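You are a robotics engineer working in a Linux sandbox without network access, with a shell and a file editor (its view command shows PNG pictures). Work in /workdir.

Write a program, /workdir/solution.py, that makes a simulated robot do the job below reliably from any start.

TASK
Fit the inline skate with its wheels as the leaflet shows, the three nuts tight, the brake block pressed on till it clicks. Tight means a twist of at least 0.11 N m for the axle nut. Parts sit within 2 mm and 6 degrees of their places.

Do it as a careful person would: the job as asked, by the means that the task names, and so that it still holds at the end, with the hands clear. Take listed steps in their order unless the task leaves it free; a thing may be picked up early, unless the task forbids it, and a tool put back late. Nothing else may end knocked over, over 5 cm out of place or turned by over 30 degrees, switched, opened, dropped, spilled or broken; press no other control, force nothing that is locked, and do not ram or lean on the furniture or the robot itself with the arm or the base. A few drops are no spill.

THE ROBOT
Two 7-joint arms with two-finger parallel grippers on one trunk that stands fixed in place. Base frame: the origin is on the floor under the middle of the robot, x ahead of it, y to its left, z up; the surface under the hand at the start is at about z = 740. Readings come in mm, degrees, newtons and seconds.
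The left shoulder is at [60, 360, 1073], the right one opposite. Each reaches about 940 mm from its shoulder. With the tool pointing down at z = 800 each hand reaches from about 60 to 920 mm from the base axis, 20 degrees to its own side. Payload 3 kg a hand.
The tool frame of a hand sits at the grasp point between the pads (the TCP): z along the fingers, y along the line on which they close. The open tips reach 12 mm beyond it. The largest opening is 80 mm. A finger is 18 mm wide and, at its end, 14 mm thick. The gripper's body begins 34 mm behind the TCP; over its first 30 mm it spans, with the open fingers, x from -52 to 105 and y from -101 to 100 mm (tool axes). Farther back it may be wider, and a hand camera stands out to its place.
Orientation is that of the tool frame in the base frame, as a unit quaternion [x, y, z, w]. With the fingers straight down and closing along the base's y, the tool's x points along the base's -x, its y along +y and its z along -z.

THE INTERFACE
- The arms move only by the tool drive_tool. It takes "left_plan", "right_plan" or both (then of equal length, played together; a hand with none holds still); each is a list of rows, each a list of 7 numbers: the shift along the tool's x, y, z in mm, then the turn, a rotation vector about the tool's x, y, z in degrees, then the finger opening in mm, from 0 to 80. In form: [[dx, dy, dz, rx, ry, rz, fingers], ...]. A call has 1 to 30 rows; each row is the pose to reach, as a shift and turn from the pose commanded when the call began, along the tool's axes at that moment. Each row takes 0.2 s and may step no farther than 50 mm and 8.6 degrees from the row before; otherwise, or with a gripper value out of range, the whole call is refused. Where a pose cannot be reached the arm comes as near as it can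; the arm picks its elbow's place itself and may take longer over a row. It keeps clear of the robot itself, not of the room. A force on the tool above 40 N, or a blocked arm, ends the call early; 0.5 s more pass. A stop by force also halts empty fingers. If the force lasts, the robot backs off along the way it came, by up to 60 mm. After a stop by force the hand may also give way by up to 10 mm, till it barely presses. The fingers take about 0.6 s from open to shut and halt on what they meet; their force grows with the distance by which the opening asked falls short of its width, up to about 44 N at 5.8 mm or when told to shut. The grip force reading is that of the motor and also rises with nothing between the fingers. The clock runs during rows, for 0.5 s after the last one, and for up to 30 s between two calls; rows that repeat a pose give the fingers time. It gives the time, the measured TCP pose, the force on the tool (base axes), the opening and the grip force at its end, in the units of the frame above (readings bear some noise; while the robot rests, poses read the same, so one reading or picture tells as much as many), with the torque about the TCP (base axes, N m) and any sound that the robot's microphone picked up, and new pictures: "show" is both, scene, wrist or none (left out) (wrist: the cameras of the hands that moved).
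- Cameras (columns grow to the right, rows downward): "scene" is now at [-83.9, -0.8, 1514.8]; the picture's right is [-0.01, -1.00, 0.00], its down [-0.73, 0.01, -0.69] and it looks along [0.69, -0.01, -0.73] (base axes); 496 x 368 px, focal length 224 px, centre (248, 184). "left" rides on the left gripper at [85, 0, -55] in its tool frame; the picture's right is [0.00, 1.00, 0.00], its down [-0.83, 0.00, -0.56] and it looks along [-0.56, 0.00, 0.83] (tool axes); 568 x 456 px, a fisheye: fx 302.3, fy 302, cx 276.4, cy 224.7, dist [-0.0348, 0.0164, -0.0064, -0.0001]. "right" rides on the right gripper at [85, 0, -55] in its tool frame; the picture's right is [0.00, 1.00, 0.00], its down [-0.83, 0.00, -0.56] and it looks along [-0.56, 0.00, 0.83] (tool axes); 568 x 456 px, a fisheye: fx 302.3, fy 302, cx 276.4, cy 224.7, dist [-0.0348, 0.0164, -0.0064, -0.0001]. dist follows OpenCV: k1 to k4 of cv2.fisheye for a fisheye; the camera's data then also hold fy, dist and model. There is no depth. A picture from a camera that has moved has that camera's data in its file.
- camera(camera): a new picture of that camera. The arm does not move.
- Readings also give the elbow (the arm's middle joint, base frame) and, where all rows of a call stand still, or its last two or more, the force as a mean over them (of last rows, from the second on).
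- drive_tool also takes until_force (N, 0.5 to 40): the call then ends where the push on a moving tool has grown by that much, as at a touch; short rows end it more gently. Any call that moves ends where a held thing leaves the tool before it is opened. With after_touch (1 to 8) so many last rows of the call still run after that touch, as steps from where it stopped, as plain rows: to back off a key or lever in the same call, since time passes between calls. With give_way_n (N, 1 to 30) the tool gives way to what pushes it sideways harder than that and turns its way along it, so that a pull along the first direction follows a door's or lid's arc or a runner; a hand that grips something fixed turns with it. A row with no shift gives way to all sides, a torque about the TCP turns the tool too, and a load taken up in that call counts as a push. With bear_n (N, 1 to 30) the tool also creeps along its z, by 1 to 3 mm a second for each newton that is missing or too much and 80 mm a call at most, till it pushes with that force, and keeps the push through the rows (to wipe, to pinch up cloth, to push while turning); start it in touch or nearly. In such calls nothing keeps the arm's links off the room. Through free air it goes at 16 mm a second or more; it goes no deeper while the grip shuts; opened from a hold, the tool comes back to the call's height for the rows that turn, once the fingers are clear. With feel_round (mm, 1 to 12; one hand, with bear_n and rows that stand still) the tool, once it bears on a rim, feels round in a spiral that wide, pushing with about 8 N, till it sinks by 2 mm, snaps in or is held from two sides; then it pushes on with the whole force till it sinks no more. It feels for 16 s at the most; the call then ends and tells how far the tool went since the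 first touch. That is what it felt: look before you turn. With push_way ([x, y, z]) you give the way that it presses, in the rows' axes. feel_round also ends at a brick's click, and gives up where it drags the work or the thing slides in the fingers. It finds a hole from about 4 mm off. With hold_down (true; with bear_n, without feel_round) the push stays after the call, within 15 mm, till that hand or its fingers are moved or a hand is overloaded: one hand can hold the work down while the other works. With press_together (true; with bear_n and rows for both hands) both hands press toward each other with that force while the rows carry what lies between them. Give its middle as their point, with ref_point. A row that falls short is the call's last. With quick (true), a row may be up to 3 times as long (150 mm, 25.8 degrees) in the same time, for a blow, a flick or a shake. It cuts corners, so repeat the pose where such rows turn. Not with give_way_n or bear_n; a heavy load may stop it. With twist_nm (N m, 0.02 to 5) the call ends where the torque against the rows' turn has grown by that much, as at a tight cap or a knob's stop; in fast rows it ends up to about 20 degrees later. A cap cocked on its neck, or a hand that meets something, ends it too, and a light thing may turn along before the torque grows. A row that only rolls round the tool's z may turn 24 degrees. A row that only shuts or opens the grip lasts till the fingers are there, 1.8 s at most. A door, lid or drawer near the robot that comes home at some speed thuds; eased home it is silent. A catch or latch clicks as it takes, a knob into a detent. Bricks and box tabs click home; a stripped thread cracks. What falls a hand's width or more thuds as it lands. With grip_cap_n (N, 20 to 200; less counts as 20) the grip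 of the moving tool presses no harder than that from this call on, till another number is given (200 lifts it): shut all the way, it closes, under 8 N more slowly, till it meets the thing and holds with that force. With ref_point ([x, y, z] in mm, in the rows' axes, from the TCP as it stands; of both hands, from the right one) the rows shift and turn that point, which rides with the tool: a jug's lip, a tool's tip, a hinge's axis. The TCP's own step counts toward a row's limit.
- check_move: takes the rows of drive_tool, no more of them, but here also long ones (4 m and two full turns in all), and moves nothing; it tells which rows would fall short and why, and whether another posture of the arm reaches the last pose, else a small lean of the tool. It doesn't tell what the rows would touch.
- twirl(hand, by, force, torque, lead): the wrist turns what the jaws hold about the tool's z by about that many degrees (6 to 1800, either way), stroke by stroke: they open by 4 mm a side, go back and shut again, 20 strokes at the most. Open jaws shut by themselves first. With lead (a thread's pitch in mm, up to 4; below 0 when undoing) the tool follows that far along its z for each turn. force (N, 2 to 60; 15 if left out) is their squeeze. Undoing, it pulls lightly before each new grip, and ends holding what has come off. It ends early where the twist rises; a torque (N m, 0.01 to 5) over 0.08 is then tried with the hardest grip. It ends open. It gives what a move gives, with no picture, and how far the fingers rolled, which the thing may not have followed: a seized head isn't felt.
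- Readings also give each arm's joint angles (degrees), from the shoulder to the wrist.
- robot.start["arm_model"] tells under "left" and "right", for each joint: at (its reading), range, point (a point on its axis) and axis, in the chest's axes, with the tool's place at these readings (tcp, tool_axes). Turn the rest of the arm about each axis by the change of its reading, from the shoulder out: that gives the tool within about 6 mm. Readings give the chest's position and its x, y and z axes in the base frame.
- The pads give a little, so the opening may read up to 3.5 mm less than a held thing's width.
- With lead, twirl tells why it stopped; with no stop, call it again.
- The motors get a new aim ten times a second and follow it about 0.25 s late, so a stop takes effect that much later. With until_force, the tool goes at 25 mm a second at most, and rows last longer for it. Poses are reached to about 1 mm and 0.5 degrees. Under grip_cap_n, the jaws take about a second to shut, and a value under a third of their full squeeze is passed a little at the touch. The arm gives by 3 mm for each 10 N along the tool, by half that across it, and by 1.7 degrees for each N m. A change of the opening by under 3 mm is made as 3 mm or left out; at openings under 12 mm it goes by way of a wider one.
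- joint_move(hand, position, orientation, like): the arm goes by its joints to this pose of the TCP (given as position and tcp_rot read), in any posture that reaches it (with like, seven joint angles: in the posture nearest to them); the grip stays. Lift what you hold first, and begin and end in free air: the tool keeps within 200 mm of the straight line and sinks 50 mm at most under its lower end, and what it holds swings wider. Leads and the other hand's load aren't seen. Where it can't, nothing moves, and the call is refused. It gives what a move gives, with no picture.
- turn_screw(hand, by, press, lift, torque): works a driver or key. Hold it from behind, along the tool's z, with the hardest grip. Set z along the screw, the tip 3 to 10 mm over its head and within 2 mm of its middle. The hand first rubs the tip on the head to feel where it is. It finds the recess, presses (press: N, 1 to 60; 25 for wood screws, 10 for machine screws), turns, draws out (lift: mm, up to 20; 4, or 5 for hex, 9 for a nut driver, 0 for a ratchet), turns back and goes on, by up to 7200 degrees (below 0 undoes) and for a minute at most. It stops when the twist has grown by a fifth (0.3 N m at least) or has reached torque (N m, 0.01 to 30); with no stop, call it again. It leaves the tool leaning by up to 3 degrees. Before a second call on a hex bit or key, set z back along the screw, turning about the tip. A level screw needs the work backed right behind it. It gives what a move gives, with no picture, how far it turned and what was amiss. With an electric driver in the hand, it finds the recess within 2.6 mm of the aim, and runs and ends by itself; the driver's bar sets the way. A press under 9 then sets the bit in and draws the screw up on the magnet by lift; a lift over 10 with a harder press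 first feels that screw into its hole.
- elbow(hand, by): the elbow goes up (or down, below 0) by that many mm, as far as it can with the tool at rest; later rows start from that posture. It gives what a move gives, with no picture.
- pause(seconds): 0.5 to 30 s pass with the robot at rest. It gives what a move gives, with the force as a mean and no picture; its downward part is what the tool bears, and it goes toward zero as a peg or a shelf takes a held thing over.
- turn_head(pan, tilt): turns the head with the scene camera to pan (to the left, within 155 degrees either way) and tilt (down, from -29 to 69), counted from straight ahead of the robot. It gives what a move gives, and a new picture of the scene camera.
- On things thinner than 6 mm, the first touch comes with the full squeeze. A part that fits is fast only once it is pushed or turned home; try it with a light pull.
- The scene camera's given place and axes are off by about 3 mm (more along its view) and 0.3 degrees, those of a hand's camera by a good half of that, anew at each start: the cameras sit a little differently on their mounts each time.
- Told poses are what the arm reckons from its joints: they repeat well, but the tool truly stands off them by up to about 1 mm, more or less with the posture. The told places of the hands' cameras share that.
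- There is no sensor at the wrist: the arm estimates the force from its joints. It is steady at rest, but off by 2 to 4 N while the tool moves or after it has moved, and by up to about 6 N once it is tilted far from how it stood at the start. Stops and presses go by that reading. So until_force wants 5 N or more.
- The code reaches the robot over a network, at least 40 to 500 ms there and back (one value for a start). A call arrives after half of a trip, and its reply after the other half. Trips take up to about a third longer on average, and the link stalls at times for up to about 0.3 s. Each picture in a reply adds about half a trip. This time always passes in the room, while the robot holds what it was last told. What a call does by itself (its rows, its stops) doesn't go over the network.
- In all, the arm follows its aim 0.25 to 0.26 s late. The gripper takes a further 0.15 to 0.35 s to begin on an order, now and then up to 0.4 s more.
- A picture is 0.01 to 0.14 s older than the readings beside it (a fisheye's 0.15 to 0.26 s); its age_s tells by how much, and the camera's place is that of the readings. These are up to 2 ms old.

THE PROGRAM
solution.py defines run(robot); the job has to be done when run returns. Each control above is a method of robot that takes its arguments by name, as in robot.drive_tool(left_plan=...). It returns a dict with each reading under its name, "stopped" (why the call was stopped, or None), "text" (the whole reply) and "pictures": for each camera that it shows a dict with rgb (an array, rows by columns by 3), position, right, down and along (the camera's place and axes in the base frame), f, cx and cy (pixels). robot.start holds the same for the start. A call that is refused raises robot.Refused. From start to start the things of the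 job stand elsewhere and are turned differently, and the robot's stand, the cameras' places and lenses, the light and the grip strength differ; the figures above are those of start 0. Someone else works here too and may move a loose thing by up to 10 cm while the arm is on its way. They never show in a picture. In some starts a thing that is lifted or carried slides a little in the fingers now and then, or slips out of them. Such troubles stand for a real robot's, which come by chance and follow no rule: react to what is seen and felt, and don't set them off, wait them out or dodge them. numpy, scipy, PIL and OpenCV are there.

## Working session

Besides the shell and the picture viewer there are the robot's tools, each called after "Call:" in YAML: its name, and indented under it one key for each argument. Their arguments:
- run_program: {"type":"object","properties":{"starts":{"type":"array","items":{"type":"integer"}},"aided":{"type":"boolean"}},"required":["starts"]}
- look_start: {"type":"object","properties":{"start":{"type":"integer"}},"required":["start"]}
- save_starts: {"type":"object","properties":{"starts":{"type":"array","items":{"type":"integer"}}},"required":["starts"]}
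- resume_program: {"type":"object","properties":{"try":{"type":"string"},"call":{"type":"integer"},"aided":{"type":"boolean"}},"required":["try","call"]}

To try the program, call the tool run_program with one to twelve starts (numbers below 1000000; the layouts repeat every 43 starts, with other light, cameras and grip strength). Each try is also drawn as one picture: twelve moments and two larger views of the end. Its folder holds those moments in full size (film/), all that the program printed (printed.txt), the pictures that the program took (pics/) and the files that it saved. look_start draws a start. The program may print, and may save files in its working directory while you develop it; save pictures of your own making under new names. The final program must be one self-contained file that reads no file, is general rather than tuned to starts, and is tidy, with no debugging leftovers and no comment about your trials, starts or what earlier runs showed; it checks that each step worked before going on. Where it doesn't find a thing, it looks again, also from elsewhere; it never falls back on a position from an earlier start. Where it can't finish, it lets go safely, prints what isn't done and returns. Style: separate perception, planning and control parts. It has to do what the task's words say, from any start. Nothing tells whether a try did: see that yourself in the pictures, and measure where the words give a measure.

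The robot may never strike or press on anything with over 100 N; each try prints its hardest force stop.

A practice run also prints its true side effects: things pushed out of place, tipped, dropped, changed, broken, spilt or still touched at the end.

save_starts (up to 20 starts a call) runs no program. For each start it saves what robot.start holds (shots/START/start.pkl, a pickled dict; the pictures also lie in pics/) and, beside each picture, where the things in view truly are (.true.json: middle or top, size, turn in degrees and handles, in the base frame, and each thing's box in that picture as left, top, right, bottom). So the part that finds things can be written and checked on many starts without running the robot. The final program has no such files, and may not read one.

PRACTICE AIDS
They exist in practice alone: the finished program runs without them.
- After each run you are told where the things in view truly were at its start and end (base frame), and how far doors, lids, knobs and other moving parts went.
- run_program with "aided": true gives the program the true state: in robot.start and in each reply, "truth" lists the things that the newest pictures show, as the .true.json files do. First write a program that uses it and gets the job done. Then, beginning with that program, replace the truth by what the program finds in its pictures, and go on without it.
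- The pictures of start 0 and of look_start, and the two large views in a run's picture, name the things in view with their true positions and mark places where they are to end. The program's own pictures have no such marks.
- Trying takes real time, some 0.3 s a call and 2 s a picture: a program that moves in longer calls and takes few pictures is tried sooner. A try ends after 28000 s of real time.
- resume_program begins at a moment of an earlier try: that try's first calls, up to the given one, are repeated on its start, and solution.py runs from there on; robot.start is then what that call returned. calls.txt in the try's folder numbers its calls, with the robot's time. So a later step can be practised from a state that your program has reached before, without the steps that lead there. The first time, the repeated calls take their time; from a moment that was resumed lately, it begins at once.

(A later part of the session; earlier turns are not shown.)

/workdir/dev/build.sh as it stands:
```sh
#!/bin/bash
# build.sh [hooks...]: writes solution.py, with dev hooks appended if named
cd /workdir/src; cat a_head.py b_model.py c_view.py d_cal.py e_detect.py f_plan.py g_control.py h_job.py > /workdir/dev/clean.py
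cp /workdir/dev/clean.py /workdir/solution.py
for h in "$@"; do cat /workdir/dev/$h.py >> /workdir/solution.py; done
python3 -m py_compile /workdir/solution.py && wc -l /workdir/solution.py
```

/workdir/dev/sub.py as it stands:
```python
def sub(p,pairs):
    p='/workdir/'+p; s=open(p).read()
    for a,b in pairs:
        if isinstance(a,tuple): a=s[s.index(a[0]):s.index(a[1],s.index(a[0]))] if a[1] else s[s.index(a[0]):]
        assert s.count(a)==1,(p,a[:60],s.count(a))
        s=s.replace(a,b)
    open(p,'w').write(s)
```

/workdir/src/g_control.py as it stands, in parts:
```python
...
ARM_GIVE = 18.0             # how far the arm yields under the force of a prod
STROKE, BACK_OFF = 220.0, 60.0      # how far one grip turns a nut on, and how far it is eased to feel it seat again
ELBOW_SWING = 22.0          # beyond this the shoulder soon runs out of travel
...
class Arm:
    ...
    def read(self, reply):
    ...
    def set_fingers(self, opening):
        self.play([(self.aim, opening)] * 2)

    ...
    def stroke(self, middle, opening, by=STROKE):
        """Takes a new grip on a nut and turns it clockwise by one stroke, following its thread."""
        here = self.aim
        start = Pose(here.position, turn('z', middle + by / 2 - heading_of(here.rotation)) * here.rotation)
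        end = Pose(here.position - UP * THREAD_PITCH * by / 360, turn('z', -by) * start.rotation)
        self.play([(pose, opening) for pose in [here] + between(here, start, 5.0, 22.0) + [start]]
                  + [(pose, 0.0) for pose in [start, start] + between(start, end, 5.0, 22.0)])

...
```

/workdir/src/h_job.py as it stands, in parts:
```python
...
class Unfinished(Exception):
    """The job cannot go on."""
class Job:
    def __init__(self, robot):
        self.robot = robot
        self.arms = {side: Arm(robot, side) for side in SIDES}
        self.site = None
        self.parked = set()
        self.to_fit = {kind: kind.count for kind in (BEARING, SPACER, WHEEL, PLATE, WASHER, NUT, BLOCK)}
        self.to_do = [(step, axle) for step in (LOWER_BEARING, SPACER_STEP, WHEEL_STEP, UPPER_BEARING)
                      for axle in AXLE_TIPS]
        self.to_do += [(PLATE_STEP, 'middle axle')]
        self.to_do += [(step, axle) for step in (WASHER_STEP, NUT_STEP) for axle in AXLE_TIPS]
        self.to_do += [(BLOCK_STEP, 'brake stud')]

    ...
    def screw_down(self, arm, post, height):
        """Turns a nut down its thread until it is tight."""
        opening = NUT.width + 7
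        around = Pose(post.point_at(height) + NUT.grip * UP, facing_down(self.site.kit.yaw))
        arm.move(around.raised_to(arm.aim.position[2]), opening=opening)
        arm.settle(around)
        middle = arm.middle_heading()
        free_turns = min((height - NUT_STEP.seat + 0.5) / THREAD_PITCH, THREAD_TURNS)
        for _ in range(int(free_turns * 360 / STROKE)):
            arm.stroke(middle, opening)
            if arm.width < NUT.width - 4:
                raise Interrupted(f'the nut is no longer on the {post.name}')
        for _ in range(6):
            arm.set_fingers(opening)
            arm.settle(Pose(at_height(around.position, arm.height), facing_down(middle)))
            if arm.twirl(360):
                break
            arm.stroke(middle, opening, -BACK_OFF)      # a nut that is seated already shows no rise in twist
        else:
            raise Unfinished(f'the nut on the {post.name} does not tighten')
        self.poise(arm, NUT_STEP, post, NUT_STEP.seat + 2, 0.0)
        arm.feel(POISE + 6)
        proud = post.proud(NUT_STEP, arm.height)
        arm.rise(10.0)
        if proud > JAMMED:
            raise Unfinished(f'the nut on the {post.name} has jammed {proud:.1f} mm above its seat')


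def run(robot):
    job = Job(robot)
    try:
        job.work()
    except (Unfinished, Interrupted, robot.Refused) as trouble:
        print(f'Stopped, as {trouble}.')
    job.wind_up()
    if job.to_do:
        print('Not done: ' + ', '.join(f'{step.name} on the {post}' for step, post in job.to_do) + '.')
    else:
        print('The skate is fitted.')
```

```bash
cd /workdir && cat src/b_model.py && cat dev/trace.py && cat dev/stop1.py
```

```text
# ---------------------------------------------------------------------------------------------
# Model of the robot, in the axes of a hand's tool
# ---------------------------------------------------------------------------------------------

SIDES = {'left': 1.0, 'right': -1.0}
SHOULDER = vec(60.0, 360.0, 1073.0)
WRIST_BACK, WRIST_OFFSET, ARM_LENGTH = 207.0, 88.0, 719.4
WRIST_MIDDLE = -45.0                    # the middle of the last joint's range
TIP, FINGER_HALF_WIDTH = 12.0, 9.0
WIDEST = 80.0
PITCHES = (0, 10, 18, 25, 32, -12, -25, -38, -50)       # leans that leave the fingertips lowest
# Cross-sections of a finger: z, half its width, and from where to where it lies outside the pad.
FINGER_SECTIONS = ((TIP, 8.0, (0.7, 12.0)), (5.0, 9.0, (0.7, 15.0)), (-6.0, 9.0, (0.7, 18.0)),
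                   (-7.0, 9.0, (5.0, 19.0)), (-20.0, 11.0, (10.0, 27.0)), (-34.0, 12.0, (16.0, 36.0)))
HAND_BODY = np.vstack([
    [(x, y, z) for x, z in ((-25, -50), (-17, -34), (-6, -34), (6, -34), (17, -34), (25, -50))
     for y in range(-100, 101, 10)],
    [(x, y, z) for x, z in ((-52, -45), (-41, -45), (-30, -45), (36, -56), (47, -56), (58, -56), (70, -56),
                            (78, -52), (87, -48), (96, -58), (105, -68)) for y in range(-30, 31, 10)],
    circle(60.0, -120.0, 12), circle(60.0, -200.0, 12)])
CAMERA_MOUNT = Pose(vec(85.0, 0.0, -55.0), turn('y', -34.19) * turn('z', 90.0))
LENS_RADIUS, PALM_ROW, PALM_BEND = 300, 422, 0.0007     # the part of a picture that shows the room


# ---------------------------------------------------------------------------------------------
# Model of the kit. Its frame lies on the board under the middle of the plate, x toward the boot.
# ---------------------------------------------------------------------------------------------

@dataclass(frozen=True, eq=False)
class Shape:
    """The edges of a part, about its own z axis."""
    rings: tuple = ()       # (radius, z) or (radius, z, x, y): circles that show as edges
    drums: tuple = ()       # (radius, bottom, top): cylinders whose flanks show as edges
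    covers: tuple = ()      # (radius, bottom, top): cylinders that only hide what is behind them
    lines: tuple = ()       # (start, end): straight edges

    def raised(self, by):
        return Shape(tuple((radius, z + by, *rest) for radius, z, *rest in self.rings),
                     tuple((radius, bottom + by, top + by) for radius, bottom, top in self.drums),
                     tuple((radius, bottom + by, top + by) for radius, bottom, top in self.covers),
                     tuple((start + by * UP, end + by * UP) for start, end in self.lines))

    def __add__(self, other):
        return Shape(self.rings + other.rings, self.drums + other.drums,
                     self.covers + other.covers, self.lines + other.lines)


def on_both_faces(height, *radii):
    return tuple((radius, z) for radius in radii for z in (-height / 2, height / 2))


@dataclass(frozen=True, eq=False)
class Kind:
    """A kind of part. Its frame lies in its middle."""
    name: str
    count: int
    shape: Shape
    width: float
    height: float
    grip: float             # how far above its middle the tool holds it
    colour: Callable        # of redness, yellowness and brightness: how well a pixel matches
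    patch: tuple            # the radii between which that colour shows from above
    length: float = 0.0     # by how much it is longer than wide
    has_top: bool = False   # whether it matters which way up it is

    @property
    def is_flat(self):
        return self.height < 5


BEARING = Kind('bearing', 6, Shape(on_both_faces(7, 6.2, 9.45) + ((11, -3.5), (4.5, 3.5)), ((11, -3.5, 3.5),)),
               width=22, height=7, grip=9.5, patch=(6, 9.5),
               colour=lambda red, yellow, light: (red - yellow / 1.9 > 0.09) & (yellow < 0.05))
SPACER = Kind('spacer', 3, Shape(on_both_faces(10, 6.4, 4.1), ((6.4, -5, 5),)),
              width=13, height=10, grip=8.5, patch=(0, 6.5),
              colour=lambda red, yellow, light: (yellow - 1.9 * red > 0.15) & (yellow > 0.12))
WHEEL = Kind('wheel', 3, Shape(on_both_faces(23, 17.7, 11), covers=((17.7, -11.5, 11.5), (28, -6, 6))),
             width=60, height=23, grip=5.5, patch=(19, 29),
             colour=lambda red, yellow, light: (red > 0.2) & (yellow > 0.12))
HOLE_RADIUS, HOLES = 3.4, [vec(0, y, 2) for y in (-80, 0, 80)]
PLATE = Kind('plate', 1, Shape(tuple((HOLE_RADIUS, z, x, y) for x, y, z in HOLES),
                               lines=tuple((vec(x, -80, 2), vec(x, 80, 2)) for x in (-16, 16))),
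             width=32, height=4, grip=9.3, patch=(0, 15), length=162,
             colour=lambda red, yellow, light: (red < -0.09) & (yellow < -0.17))
WASHER = Kind('washer', 3, Shape(on_both_faces(2, 9, 3.6), ((9, -1, 1),)),
              width=18, height=2, grip=9.5, patch=(4, 9),
              colour=lambda red, yellow, light: (red < -0.05) & (yellow < -0.11) & (light > -0.9))
NUT = Kind('nut', 3, Shape(((10.5, 8), (10.5, -3.3), (3.3, 8), (8, -8), (3.5, -8)), ((10.5, -3.3, 8), (8, -8, -3.3))),
           width=21.5, height=16, grip=10, patch=(0, 10), has_top=True,
           colour=lambda red, yellow, light: (red < -0.08) * (yellow < -0.15) * np.clip(-light, 0, 1))
BLOCK = Kind('brake block', 1, Shape(((17, 11), (17, -12.5), (5.5, -12.5)), ((17, -12.5, 11),)),
             width=34, height=25, grip=14, patch=(0, 16), has_top=True,
             colour=lambda red, yellow, light: (np.abs(red + 0.075) < 0.04) & (yellow - 1.9 * red > 0.03))
WOOD_TINT, WOOD_SPREAD = np.array([0.2, 0.34, 4.9]), np.array([0.11, 0.18, 0.8])

# The axles and the brake stud, from their tips down.
AXLE = Shape(((2.1, 0), (3.9, -20), (3.9, -43.3), (6.9, -45)), ((3, -20, -0.8), (3.9, -43.3, -20)))
AXLE_OVER_PLATE = Shape(((2.3, 0), (3, -1.3)), ((3, -14.5, -1.3),))
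STUD = Shape(((4.3, 0), (5, -17)), ((5, -17, -0.8),))
AXLE_TIPS = {'middle axle': vec(101, -10, 81.5), 'toe axle': vec(101, -90, 81.5), 'heel axle': vec(101, 70, 81.5)}
STUD_TIP = vec(97.5, 128, 54.5)
SKATE_LEAN = turn('y', 0.9)


@dataclass(frozen=True, eq=False)
class Step:
    """One step of the leaflet."""
    name: str
    kind: Kind
    seat: float             # where the part's middle ends, from the tip of its axle or stud
    caught: float           # how far its underside must pass that tip for it to be threaded
    press: float = 0.0      # the force that brings it down while it is held
    prod: float = 12.0      # the opening at which the fingertips push it home
    tight: bool = False     # whether it needs that push even if it seems to be down


LOWER_BEARING = Step('lower bearing', BEARING, seat=-39.7, caught=8, tight=True)
SPACER_STEP = Step('spacer', SPACER, seat=-31.2, caught=15, press=10, prod=10.5)
WHEEL_STEP = Step('wheel', WHEEL, seat=-31.3, caught=30, press=10, prod=24, tight=True)
UPPER_BEARING = Step('upper bearing', BEARING, seat=-22.7, caught=8, tight=True)
PLATE_STEP = Step('plate', PLATE, seat=-16.5, caught=10, press=10)
WASHER_STEP = Step('washer', WASHER, seat=-13.6, caught=8, press=6)
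NUT_STEP = Step('nut', NUT, seat=-4.7, caught=4)
BLOCK_STEP = Step('brake block', BLOCK, seat=-3.5, caught=2.5, press=18, prod=0, tight=True)
THREAD_PITCH, THREAD_TURNS = 1.0, 5.6   # a nut runs freely for at least so many turns
TIGHTENING_TORQUE = 0.22                # N m, twice what the task asks

TABLE_HEIGHT, TABLE_FRONT, BOARD_THICKNESS = 740.0, 450.0, 12.0
BOARD = (-45.0, 295.0, -440.0, 440.0)
PEG_ROWS = ((BEARING, 0, 11.5), (BEARING, 60, 11.5), (SPACER, 120, 13.0), (WASHER, 180, 13.0))
PEGGED = [(kind, vec(x, y, z)) for kind, x, z in PEG_ROWS for y in (215, 280, 345)]
PLATE_REST = vec(0, 0, 12.0)
PEGS = [place[:2] for _, place in PEGGED] + [(20, y) for y in (-215, -275, -335)]
# What stands about the parts: x from, x to, y from, y to, height.
SKATE = ((79, 136, -119, 147, 38), (126, 136, -85, 80, 66),         # cradle and frame, then the boot
         (136, 290, 15, 112, 96), (136, 255, -35, 15, 96), (136, 228, -75, -35, 92),
         (136, 205, -112, -75, 88), (136, 178, -132, -112, 72))
RAILS = ((-22, 22, -52, -38, 12), (-22, 22, 38, 52, 12))
BASKET = ((170, 480, 452, 640, 115),)
# The leaflet leans behind the board. Its frame lies in the middle of its foot, z up along its face.
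LEAFLET_WIDTH, LEAFLET_LENGTH = 434.0, 300.0
LEAFLET_CORNERS = [vec(0, y * LEAFLET_WIDTH / 2, z * LEAFLET_LENGTH) for y, z in ((-1, 0), (1, 0), (1, 1), (-1, 1))]
LEAFLET = Shape(lines=tuple(zip(LEAFLET_CORNERS, np.roll(LEAFLET_CORNERS, 1, axis=0))))
LEAFLET_STAND = Pose(vec(345, 0, -BOARD_THICKNESS), turn('y', 35.0))
LEAFLET_PLAY, LEAFLET_MARGIN = 140.0, 30.0      # how far aside it may stand, and how far to keep from its face


# ---- development hooks ----
import time as _time, pickle as _pickle, traceback as _tb, functools as _ft
np.set_printoptions(suppress=True, precision=2, linewidth=220)
_S = dict(call=0, t=0.0, views=[], truth=[], t0=_time.time(), job=None)
_LOG = open('log.txt', 'w')
STOP_AT = None
SKIP = None
RESUME = None
def log(*a):
    print(f"[{_S['call']} {_S['t']:.0f}s]", *a, file=_LOG, flush=True)
def _rel(p):
    j = _S['job']
    return (j.site.kit.to_local(p) if j and j.site else np.array(p)).round(1)
def _pp(p): return (p.position.tolist(), p.rotation.as_quat().tolist())
def _up(t): return Pose(np.array(t[0]), Rotation.from_quat(t[1]))
class _Proxy:
    def __init__(s, r): s._r = r; s.start = r.start; s.Refused = r.Refused
    def __getattr__(s, n):
        f = getattr(s._r, n)
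        def g(**k):
            rep = f(**k); _S['call'] += 1; _S['t'] = rep.get('t', _S['t'])
            if rep.get('truth'): _S['truth'] = rep['truth']
            if n not in ('camera', 'turn_head'):
                side = k.get('hand') or ('left' if 'left_plan' in k else 'right')
                o = {a: b for a, b in k.items() if not a.endswith('_plan') and a != 'hand'}
                R = Rotation.from_quat(rep[side + '_tcp_rot'])
                st = (rep['stopped'] or '').replace('the force on the tool changed by as much as was asked', 'TOUCH').replace("; the commanded pose now lies on the row's line, as far along as the tool got", '').replace('stopped in ', '')[:150]
                log('   ', n[:5], side[0], len(k.get(side + '_plan', [])), o or '', np.array(rep[side + '_position']), 'h%.1f' % heading_of(R), 't%.1f' % (180 - Pose(vec(), R).tilt),
                    'w', rep[side + '_grip_width'], 'F', np.array(rep[side + '_ft_force']).round(0), 'e%.0f' % elbow_swing(side, Pose(np.array(rep[side + '_position']), R), np.array(rep[side + '_elbow'])), st, rep.get('heard') or '')
            if n == 'twirl':
                if s._r.start.get('truth'):
                    tr = s._r.camera(camera=k['hand']).get('truth') or []; _S['call'] += 1
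                    _S['views'].append((_S['call'],) + _S['views'][-1][1:])
                else: tr = []
                p = np.array(rep[k['hand'] + '_position'])
                log('  rolled', rep.get('fingers rolled'), rep.get('strokes'), [(t['centre'], t.get('yaw')) for t in tr if 'nut' in t['name'] and 'centre' in t and apart(t['centre'], p) < 10], rep.get('heard') or '')
            return rep
        return g
def _wrap(owner, name, show):
    f = owner[name] if isinstance(owner, dict) else getattr(owner, name)
    static = not isinstance(owner, dict) and isinstance(owner.__dict__[name], staticmethod)
    def g(*a, **k):
        t = _time.process_time(); r = f(*a, **k); d = _time.process_time() - t
        try: m = show(r, *a, **k)
        except Exception as e: m = 'show failed %r' % e
        if m is not None: log(name, m, '(%.1fs cpu)' % d if d > 1 else '')
        return r
    if isinstance(owner, dict): owner[name] = g
    else: setattr(owner, name, staticmethod(g) if static else g)
def _err(p):
    c = [t for t in _S['truth'] if 'centre' in t]
    if not c: return ''
    t = min(c, key=lambda t: np.linalg.norm(np.array(t['centre']) - p))
    if np.linalg.norm(np.array(t['centre']) - p) > 15: return ''
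    return 'err %s %s tilt %s' % (t['name'], (p - np.array(t['centre'])).round(1), t.get('tilt'))
def _fit(f): return '%s tilt %.1f sup %.2f n %d %s' % (_rel(f.pose.position), f.pose.tilt, f.support, f.runs, _err(f.pose.position))
def _look(r, arm):
    _S['views'].append((_S['call'], arm.side, _pp(r.tool), r.opening, _pp(arm.mount)))
    _pickle.dump(_S['views'], open('views.pkl', 'wb'))
_wrap(Arm, 'look', _look)
_G = globals()
_wrap(_G, 'find_kit', lambda r, v: r and (r.position, r.yaw))
_wrap(_G, 'calibrate', lambda r, *a: r and ('mount', r[0].position - CAMERA_MOUNT.position, (r[0].rotation * CAMERA_MOUNT.rotation.inv()).as_rotvec(degrees=True), 'pattern', r[1].position, round(r[1].yaw, 2)) or 'FAILED')
_wrap(_G, 'recognise', lambda r, v, k, *a: '%s views %d %s' % (k.name, len(v), _fit(r)))
_wrap(_G, 'detect', lambda r, v, k, s, w: '%s wanted %d: %s' % (k.name, w, [(_rel(t.pose.position).tolist(), round(t.pose.tilt)) for t in r]))
_wrap(_G, 'measure_post', lambda r, v, p, reach: '%s views %d reach %.0f sup %.2f tip %s' % (p.name, len(v), reach, r, _rel(p.tip.position)))
_wrap(_G, 'plan_set_down', lambda r, *a: r and '%s h%.0f t%.0f' % (_rel(r.position), heading_of(r.rotation), 180 - r.tilt))
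_wrap(Job, 'check_load', lambda r, arm, v: 'views %d load %s tilt %.1f yaw %.1f w %.1f %s' % (len(v), arm.load.pose.position, arm.load_pose.tilt, arm.load_pose.yaw, arm.load.width, _err(arm.load_pose.position)))
_wrap(Job, 'pick', lambda r, j, arm, th, g: '%s %s ok=%s h%.0f t%.0f open %.0f exact %s rel %.0f cost %.1f' % (th.kind.name, arm.side, r, heading_of(g.tool.rotation), 180 - g.tool.tilt, g.opening, g.exact, g.release, g.cost))
_wrap(Job, 'try_on', lambda r, arm, step, tip, rot: '%s ok=%s height %.1f (seat %.1f)' % (step.name, r, arm.load_pose.position[2] - tip.position[2], step.seat))
_wrap(Post, 'proud', lambda r, p, step, h: '%s %.1f' % (step.name, r))
_wrap(Job, 'find_on_post', lambda r, *a: str(r))
_wrap(Job, 'feel_surface', lambda r, *a: '%.2f' % r)
_wrap(_G, 'find_leaflet', lambda r, *a: r and (_rel(r.position).tolist(), round(r.yaw, 1)) or 'FAILED')
_loc = locate
def locate(views, shape, guess, reach, *a, **k):
    f = _loc(views, shape, guess, reach, *a, **k)
    import sys
    if sys._getframe(1).f_code.co_name in ('check_load', 'find_on_post'): log('  locate reach', reach, _fit(f), 'moved', (f.pose.position - guess.position).round(1))
    return f
_STEPS = {s.name: s for s in (LOWER_BEARING, SPACER_STEP, WHEEL_STEP, UPPER_BEARING, PLATE_STEP, WASHER_STEP, NUT_STEP, BLOCK_STEP)}
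_KINDS = {s.kind.name: s.kind for s in _STEPS.values()}
def _dump(j):
    s = j.site
    return dict(kit=_pp(s.kit), leaflet=(_pp(s.leaflet), s.leaflet_play), things=[(t.kind.name, _pp(t.pose)) for t in s.things], posts=[(_pp(p.tip), [d.name for d in p.done]) for p in s.axles + [s.stud]],
                arms={k: (_pp(a.mount), _pp(a.aim), a.opening) for k, a in j.arms.items()}, parked=list(j.parked), to_fit={k.name: n for k, n in j.to_fit.items()},
                to_do=[(st.name, p) for st, p in j.to_do], call=_S['call'])
def _restore(j, d):
    s = j.site = Site(_up(d['kit'])); s.things = [Thing(_KINDS[k], _up(p)) for k, p in d['things']]
    for p, (tip, done) in zip(s.axles + [s.stud], d['posts']): p.tip, p.done = _up(tip), [_STEPS[n] for n in done]
    for k, (m, aim, o) in d['arms'].items(): a = j.arms[k]; a.mount, a.aim, a.opening = _up(m), _up(aim), o
    if 'leaflet' in d: s.leaflet, s.leaflet_play = _up(d['leaflet'][0]), d['leaflet'][1]
    j.parked = set(d['parked']); j.to_fit = {_KINDS[k]: n for k, n in d['to_fit'].items()}; j.to_do = [(_STEPS[n], p) for n, p in d['to_do']]
    _S['call'] = d['call']
_set_up, _fitstep = Job.set_up, Job.fit
def _set_up2(j):
    _S['job'] = j
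    if RESUME: _restore(j, RESUME)
    else: _set_up(j)
    if SKIP: j.to_do = [x for x in j.to_do if not SKIP(*x)]
def _fit2(j, step, post):
    _S.setdefault('states', []).append(_dump(j)); _pickle.dump(_S['states'], open('states.pkl', 'wb'))
    log('=====', step.name, post.name, 'real %.0f min' % ((_time.time() - _S['t0']) / 60))
    if STOP_AT and STOP_AT(step, post): raise Unfinished('the development stop was reached')
    _fitstep(j, step, post)
Job.set_up, Job.fit = _set_up2, _fit2
_run, _print = run, print
def run(robot):
    def p(*a, **k):
        _print(*[str(x)[:160] for x in a], **k)
        if 'file' not in k: log('PRINT', *a)
    _G['print'] = p
    try: _run(_Proxy(robot))
    except Exception:
        _print('CRASH', _tb.format_exc()[-120:]); log(_tb.format_exc())
    _print('calls', _S['call'], 'robot time', _S['t'], 'real min %.1f' % ((_time.time() - _S['t0']) / 60))
SKIP = lambda step, post: post not in ('toe axle', 'brake stud') or step in (WASHER_STEP, NUT_STEP)
```

```bash
cd /workdir && cat src/f_plan.py
```

```text
# ---------------------------------------------------------------------------------------------
# Planning
# ---------------------------------------------------------------------------------------------

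EXACT_REACH, ROUGH_REACH = 12.0, 5.0    # reach to spare for fitting, and for merely moving parts
PARKING = vec(430.0, 480.0, 1000.0)
YAWS = np.arange(-60, 120, 15)
PLATE_HOLDS = (0.0, 25.0, -25.0)        # where along its length the plate may be held
LANE = vec(42, -175, 50), vec(42, 200, 50)      # parts are carried along here, in front of the skate


def shoulder_of(side):
    return SHOULDER * vec(1, SIDES[side], 1)


def parking_of(side):
    return Pose(PARKING * vec(1, SIDES[side], 1), facing_down())


def reach_to_spare(side, tool):
    """How much farther an arm could stretch with its tool at this pose."""
    wrist = tool.to_local(shoulder_of(side)) + WRIST_BACK * UP
    return ARM_LENGTH - np.hypot(wrist[2], np.hypot(wrist[0], wrist[1]) - WRIST_OFFSET)


def elbow_swing(side, tool, elbow):
    """By how many degrees an elbow has swung out from above the line between shoulder and wrist."""
    line = tool.to_world(-WRIST_BACK * UP) - shoulder_of(side)
    aside = np.cross(UP, line)
    above = np.cross(line, aside) / np.linalg.norm(line)
    return abs(np.degrees(np.arctan2(*np.array([aside, above]) @ (elbow - shoulder_of(side)))))


def finger_points(opening, sections=FINGER_SECTIONS):
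    return np.array([(x, side * (opening / 2 + y), z) for z, half, span in sections
                     for x in (-half, 0.0, half) for y in span for side in (-1, 1)])


def body_points(kind):
    """Points on the rims of a part, in its own frame."""
    return np.vstack([circle(kind.width / 2, z, 12) + vec(y=y) for z in (-kind.height / 2, kind.height / 2)
                      for y in np.linspace(-kind.length / 2, kind.length / 2, 1 + int(kind.length / 20))])


@dataclass(frozen=True, eq=False)
class Load:
    """A part in a hand."""
    kind: Kind
    pose: Pose              # in the tool's frame
    width: float            # what the opening reads on it


def hand_points(opening, load=None):
    if load is None:
        return np.vstack([HAND_BODY, finger_points(opening)])
    return np.vstack([HAND_BODY, finger_points(load.width), load.pose.to_world(body_points(load.kind))])


@dataclass(eq=False)
class Post:
    """An axle or the brake stud, with the steps that are done on it."""
    name: str
    tip: Pose
    bare: Shape
    done: list = field(default_factory=list)

    def shape(self):
        """What shows of it now."""
        shape = self.bare
        for step in self.done:
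            shape = AXLE_OVER_PLATE if step is PLATE_STEP else shape + step.kind.shape.raised(step.seat)
        return shape

    def height_of(self, point):
        return point[2] - self.tip.position[2]

    def point_at(self, height):
        return self.tip.to_world(height * UP)

    def proud(self, step, tool_height):
        """How far above its seat a part stands, from the height of a tool whose fingertips rest on it."""
        return tool_height - TIP - step.kind.height / 2 - self.point_at(step.seat)[2]


class Site:
    """Where the kit is, what still lies about, and what a hand has to keep clear of."""

    def __init__(self, kit):
        self.kit = kit
        self.things = [Thing(kind, kit.compose(Pose(place))) for kind, place in PEGGED + [(PLATE, PLATE_REST)]]
        self.axles = [Post(name, kit.compose(Pose(tip, SKATE_LEAN)), AXLE) for name, tip in AXLE_TIPS.items()]
        self.stud = Post('brake stud', kit.compose(Pose(STUD_TIP, SKATE_LEAN)), STUD)
        self.leaflet, self.leaflet_play = kit.compose(LEAFLET_STAND), LEAFLET_PLAY
        self.failed_grasps = []
        self.doubts = []        # places where a part seemed to lie, but could not be taken

    def of_kind(self, kind):
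        return [thing for thing in self.things if thing.kind is kind]

    def doubt(self, thing):
        self.things.remove(thing)
        self.doubts.append(thing.pose.position)

    def side_of(self, point):
        return 'left' if self.kit.to_local(point)[1] > 20 else 'right'

    @staticmethod
    def inside(places, box, margin=0.0):
        x, y = places[..., 0], places[..., 1]
        return (box[0] - margin < x) & (x < box[1] + margin) & (box[2] - margin < y) & (y < box[3] + margin)

    def may_hold_parts(self, places):
        """Which places of the kit's frame are not taken by the skate, a known part or what stands about."""
        points = self.kit.to_world(places)
        taken = [self.inside(places, box) for box in SKATE + BASKET] + [self.from_leaflet(points) < 0]
        if self.doubts:
            taken.append(sum(np.linalg.norm((points - doubt)[..., :2], axis=-1) < 15 for doubt in self.doubts) > 1)
        for thing in self.things:
            x, y, _ = thing.pose.to_local(points).transpose(2, 0, 1)
            taken.append(np.hypot(x, np.maximum(np.abs(y) - thing.kind.length / 2, 0)) < thing.kind.width / 2 + 3)
        return ~np.any(taken, axis=0)

    def from_leaflet(self, points):
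        """How far some points lie from the leaflet and the room behind it."""
        x, y, z = np.moveaxis(self.leaflet.to_local(points), -1, 0)
        return np.max([-x - LEAFLET_MARGIN, np.abs(y) - LEAFLET_WIDTH / 2 - self.leaflet_play,
                       z - LEAFLET_LENGTH - LEAFLET_MARGIN], axis=0)

    def floor_under(self, places):
        """The height of the board or the table at places of the kit's frame."""
        return np.where(self.inside(places, BOARD, 3.0), 0.0, -BOARD_THICKNESS)

    def height_over_floor(self, points):
        """How far the lowest of some points lies above the board or the table."""
        places = self.kit.to_local(points)
        return np.min(places[:, 2] - self.floor_under(places))

    def obstacles(self, without=None):
        """Columns in the kit's frame: middle x and y, half sizes, corner radius and height."""
        columns = [((x0 + x1) / 2, (y0 + y1) / 2, (x1 - x0) / 2, (y1 - y0) / 2, 0, height)
                   for x0, x1, y0, y1, height in SKATE + RAILS + BASKET]
        columns += [(x, y, 0, 0, 5, 14) for x, y in PEGS
                    if without is None or apart(self.kit.to_local(without.pose.position), (x, y)) > 4]
        posts = self.axles + [self.stud]
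        columns += [(x, y, 0, 0, 9, z) for x, y, z in self.kit.to_local([post.tip.position for post in posts])]
        fitted = [Thing(step.kind, Pose(post.point_at(step.seat), self.kit.rotation)) for post in posts
                  for step in post.done if step is not PLATE_STEP or post is self.axles[0]]
        for thing in self.things + fitted:
            if thing is not without:
                top = self.kit.to_local(thing.pose.to_world(body_points(thing.kind)))[:, 2].max()
                for y in np.linspace(-0.5, 0.5, 1 + int(thing.kind.length / 20)) * thing.kind.length:
                    x, y, _ = self.kit.to_local(thing.pose.to_world(vec(y=y)))
                    columns.append((x, y, 0, 0, thing.kind.width / 2, top))
        return np.array(columns, float)

    def clearance(self, points, obstacles):
        """The least distance from some points to the obstacles; below zero inside one."""
        places = self.kit.to_local(points)[:, None]
        beyond = np.abs(places[..., :2] - obstacles[:, :2]) - obstacles[:, 2:4]
        beside = np.linalg.norm(np.maximum(beyond, 0), axis=-1) + np.minimum(beyond.max(axis=-1), 0) - obstacles[:, 4]
        above = places[..., 2] - obstacles[:, 5]
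        distances = np.where((beside > 0) & (above > 0), np.hypot(beside, above), np.maximum(beside, above))
        return min(distances.min(), self.from_leaflet(points).min())


def plan_route(site, start, goal, points):
    """Waypoints that take the points of a hand to a goal over the top of everything in the way."""
    obstacles = site.obstacles()
    wanted = np.clip(site.clearance(goal.to_world(points), obstacles) - 1, 3.0, 12.0)
    routes = []
    for height in np.arange(min(start.position[2], goal.position[2]), site.kit.position[2] + 175, 12.0):
        first, last = (pose.raised_to(max(height, pose.position[2])) for pose in (start, goal))
        room = min(site.clearance(pose.to_world(points), obstacles) for pose in [first] + between(first, last, 12, 8))
        routes.append((min(room, wanted), -height, [first, last, goal]))
        if room >= wanted:
            break
    return max(routes, key=lambda route: route[:2])[2] if routes else [goal]


def plan_viewpoint(site, side, tool, points):
    """The pose nearest to a wanted one that an arm reaches with its hand clear."""
    obstacles = site.obstacles()
    inward = at_height(shoulder_of(side) - tool.position, 0.0)
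    for _ in range(60):
        if reach_to_spare(side, tool) < ROUGH_REACH:
            tool = tool.shifted(4 * inward / np.linalg.norm(inward))
        elif site.clearance(tool.to_world(points), obstacles) < 8:
            tool = tool.shifted(site.kit.rotation.apply(vec(-2, 0, 4)))
        else:
            break
    return tool


def plan_lane(site, side, start, goal, load):
    """Waypoints that take a load round the front of the skate rather than over the boot."""
    ends = np.clip(site.kit.to_local([start.position, goal.position]), *LANE)
    if apart(start.position, goal.position) < 90 or np.allclose(*ends):
        return []
    return [plan_viewpoint(site, side, Pose(place, goal.rotation), hand_points(0.0, load))
            for place in site.kit.to_world(ends)]


def over_tip(load, tip, rotation, gap):
    """The tool's pose that holds a load with this gap over the tip of a post."""
    return Pose(tip.to_world((load.kind.height / 2 + gap) * UP) - rotation.apply(load.pose.position), rotation)


def plan_views(site, side, target, rotation, offsets, points):
    """Poses from which to look at a target. An offset's y counts toward the arm's own side."""
    heading = turn('z', heading_of(rotation))
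    own_side = np.sign(heading.inv().apply(shoulder_of(side) - target)[1])
    for offset in offsets:
        yield plan_viewpoint(site, side, Pose(target + heading.apply(vec(1, own_side, 1) * offset), rotation), points)


def plan_free_spot(site):
    """A pose with the fingertips on the left half of the board, as far from everything as need be."""
    obstacles, points = site.obstacles(), hand_points(20.0)
    spots = [Pose(site.kit.to_world(vec(x, y, TIP)), facing_down(site.kit.yaw))
             for y in range(140, 410, 20) for x in range(-20, 120, 20)]
    return max(spots, key=lambda spot: min(site.clearance(spot.to_world(points), obstacles), 14.0))


@dataclass(frozen=True, eq=False)
class Grasp:
    side: str
    tool: Pose
    opening: float
    exact: bool             # whether the part can go from this grasp straight onto the skate
    release: float          # the pitch at which it comes nearest to standing upright
    from_floor: bool        # whether the part is so flat that the fingertips must touch down first
    cost: float

    @property
    def viewing(self):
        """The rotation from which to look at the part: the grasp's own, unless that leans back."""
        heading = heading_of(self.tool.rotation)
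        leans_back = turn('z', -heading).apply(self.tool.axis)[0] < -0.05
        return facing_down(heading) if leans_back else self.tool.rotation


def grasp_rotations(site, thing):
    """The ways to hold a thing: a rotation, whether it is exact, the release pitch and a cost."""
    if thing.kind.length:
        yaw = (thing.pose.yaw + 90 - YAWS[0]) % 180 + YAWS[0]
        for roll in (7.0, 0.0, -7.0):
            yield turn('z', yaw) * turn('x', roll) * facing_down(), True, 0.0, 0.0
        return
    tilt, axis = thing.pose.tilt, thing.pose.axis
    yaws = YAWS + site.kit.yaw
    if tilt < LEVEL:
        for yaw in yaws:
            for pitch in PITCHES:
                yield facing_down(yaw, pitch), pitch == 0, pitch, 0.03 * abs(yaw - site.kit.yaw) + 0.1 * abs(pitch)
        return
    if tilt < 170:
        way = np.degrees(np.arctan2(axis[1], axis[0]))
        yaws = [(way + off - YAWS[0]) % 180 + YAWS[0] for off in (0, -8, 8)]
    for yaw in yaws:
        lean = np.degrees(np.arctan2(turn('z', -yaw).apply(axis)[0], axis[2]))
        for pitch in PITCHES:
            for swing in (lean, lean - 360 * np.sign(lean)):
                release = np.clip(pitch + swing, min(PITCHES), max(PITCHES))
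                left_over = abs(pitch + swing - release)
                cost = 0.5 * left_over + 0.05 * abs(pitch) + 0.03 * abs(yaw - site.kit.yaw)
                yield facing_down(yaw, pitch), False, release, cost


def grasp_poses(thing, rotation):
    """Where the tool may go to hold a thing: pairs of its pose and the point of the pads that has to reach down."""
    kind, middle = thing.kind, thing.pose.position
    if thing.pose.tilt > LEVEL:
        yield Pose(middle - rotation.apply(5 * UP), rotation), TIP * UP
    elif not kind.is_flat:
        yield Pose(middle - rotation.apply(kind.grip * UP), rotation), TIP * UP
    else:
        corner = vec(-FINGER_SECTIONS[0][1] * np.sign(rotation.apply(vec(1.0))[2].round(2)), 0, TIP)
        for along in PLATE_HOLDS if kind.length else (0.0,):
            place = thing.pose.to_world(vec(0, along, kind.grip - TIP))
            yield Pose(place - rotation.apply(corner), rotation), corner


def plan_grasp(site, thing, fitter):
    """The best grasp on a thing that the arm on the fitter's side is to fit, or None."""
    kind, obstacles, grasps = thing.kind, site.obstacles(without=thing), []
    floor = min(0.0, site.height_over_floor(thing.pose.to_world(body_points(kind))))
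    for rotation, exact, release, cost in grasp_rotations(site, thing):
        for (wanted, pad), opening in product(grasp_poses(thing, rotation), (kind.width + 14, kind.width + 8)):
            gap = site.height_over_floor(wanted.to_world(finger_points(opening, FINGER_SECTIONS[:1]))) - floor
            tool = wanted.shifted(UP * max(0.0, 1.0 - gap))
            highest_pad = tool.to_world(pad)[2] + 0.5 * kind.width * abs(rotation.apply(vec(y=1))[2])
            room = min(site.clearance(tool.to_world(hand_points(opening)), obstacles),
                       site.height_over_floor(tool.to_world(HAND_BODY)))
            if highest_pad > thing.pose.position[2] + max(kind.height / 2 - 3, 0.5) or room < -1.0:
                continue
            price = (cost + 2.0 * max(0.0, 8 - room) + 10 * max(0.0, 2 - room) + 0.5 * (kind.width + 14 - opening)
                     + 20 * sum(tool.is_near(failed, 8.0, 12.0) for failed in site.failed_grasps))
            for side in SIDES:
                spare = reach_to_spare(side, tool)
                if spare > ROUGH_REACH:
                    direct = exact and side == fitter and spare > EXACT_REACH
                    detour = 0 if direct else 25 + 5 * (side != site.side_of(tool.position))
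                    grasps.append(Grasp(side, tool, opening, direct, release, gap < 1 and kind.is_flat,
                                        price + detour + 20 / spare))
    return min(grasps, key=lambda grasp: grasp.cost, default=None)


def plan_set_down(site, side, start, load, pitch, fitter):
    """A pose that puts a load on a free place of the board where the fitter can take it, or None."""
    kind, obstacles, options = load.kind, site.obstacles(), []
    empty, loaded = hand_points(kind.width + 14), hand_points(0.0, load)
    margin = max(kind.width / 2 - 5, 20)
    places = [site.kit.to_world(vec(x, y)) for x in np.arange(BOARD[0] + margin, 230, 20) for y in range(-390, 400, 20)]
    for place in sorted(places, key=lambda place: apart(place, start.position)):
        regrasp = Pose(place + UP * (kind.height / 2 + kind.grip), facing_down(site.kit.yaw))
        if reach_to_spare(fitter, regrasp) < EXACT_REACH + 18:
            continue
        room = min(site.clearance(regrasp.to_world(empty), obstacles),
                   site.clearance(place + body_points(kind), obstacles) - 8)
        for yaw in site.kit.yaw + np.array([0, -30, 30, -60, 60, 90]) if room > 3 else ():
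            rotation = facing_down(yaw, pitch)
            tool = Pose(place - rotation.apply(load.pose.position), rotation)
            tool = tool.shifted(-UP * site.height_over_floor(tool.to_world(loaded)))
            if reach_to_spare(side, tool) > EXACT_REACH:
                least = min(room, site.clearance(tool.to_world(empty), obstacles))
                options.append((least, tool))
                if least > 12:
                    return tool
    return max(options, key=lambda option: option[0], default=(0, None))[1]


def come_to_rest(site, kind, pose):
    """How a part will lie once it is let go on the board at this pose."""
    tilt = 90 * round(pose.tilt / 90)
    way = np.degrees(np.arctan2(pose.axis[1], pose.axis[0])) if tilt == 90 else pose.yaw
    height = (kind.width if tilt == 90 else kind.height) / 2
    return Pose(at_height(pose.position, site.kit.position[2] + height), turn('z', way) * turn('y', tilt))


def choose_fitter(site, kind, post):
    """The arm that is to fit a part: the one on the parts' side, if it reaches the post."""
    over_post = Pose(post.point_at(10.0), facing_down(site.kit.yaw))
    near = [site.side_of(thing.pose.position) for thing in site.of_kind(kind)]
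    return max(SIDES, key=lambda side: (min(reach_to_spare(side, over_post), EXACT_REACH), near.count(side)))
```

```bash
cd /workdir && python3 - <<'E'
exec(open('/workdir/dev/sub.py').read())
sub('src/g_control.py',[("STROKE, BACK_OFF = 220.0, 60.0      # how","STROKE, BACK_OFF = 220.0, 100.0     # how")])
sub('src/h_job.py',[("""            arm.stroke(middle, opening, -BACK_OFF)      # a nut that is seated already shows no rise in twist
        else:
            raise Unfinished(f'the nut on the {post.name} does not tighten')
""","""            arm.stroke(middle, opening, -BACK_OFF)      # a nut that is seated already shows no rise in twist
        else:
            arm.stroke(middle, opening)
            arm.set_fingers(opening)
            self.unsure.append(f'the nut on the {post.name} is turned down, but its twist could not be measured')
"""),
("""        self.parked = set()
        self.to_fit""","""        self.parked, self.unsure = set(), []
        self.to_fit"""),
("""    else:
        print('The skate is fitted.')""","""    else:
        print('The skate is fitted.')
    for doubt in job.unsure:
        print(f'Not sure: {doubt}.')""")])
E
dev/build.sh trace; cat dev/sum.sh; ls runs | tail -3
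```

```text
1818 /workdir/solution.py
#!/bin/bash
# sum.sh run_dir [from] [to]: log without plain drives
awk -v a=${2:-0} -v b=${3:-99999} '{c=substr($1,2)+0} c>=a && c<=b' $1/log.txt | grep -v -E '^\[[0-9]+ [0-9]+s\] +drive' | grep -v '  locate' | sed -e 's/ err [a-z ]*\[/ e[/' -e 's/np.float64//g' | cut -c1-${W:-150}
032_start181
033_start181
034_start181
```

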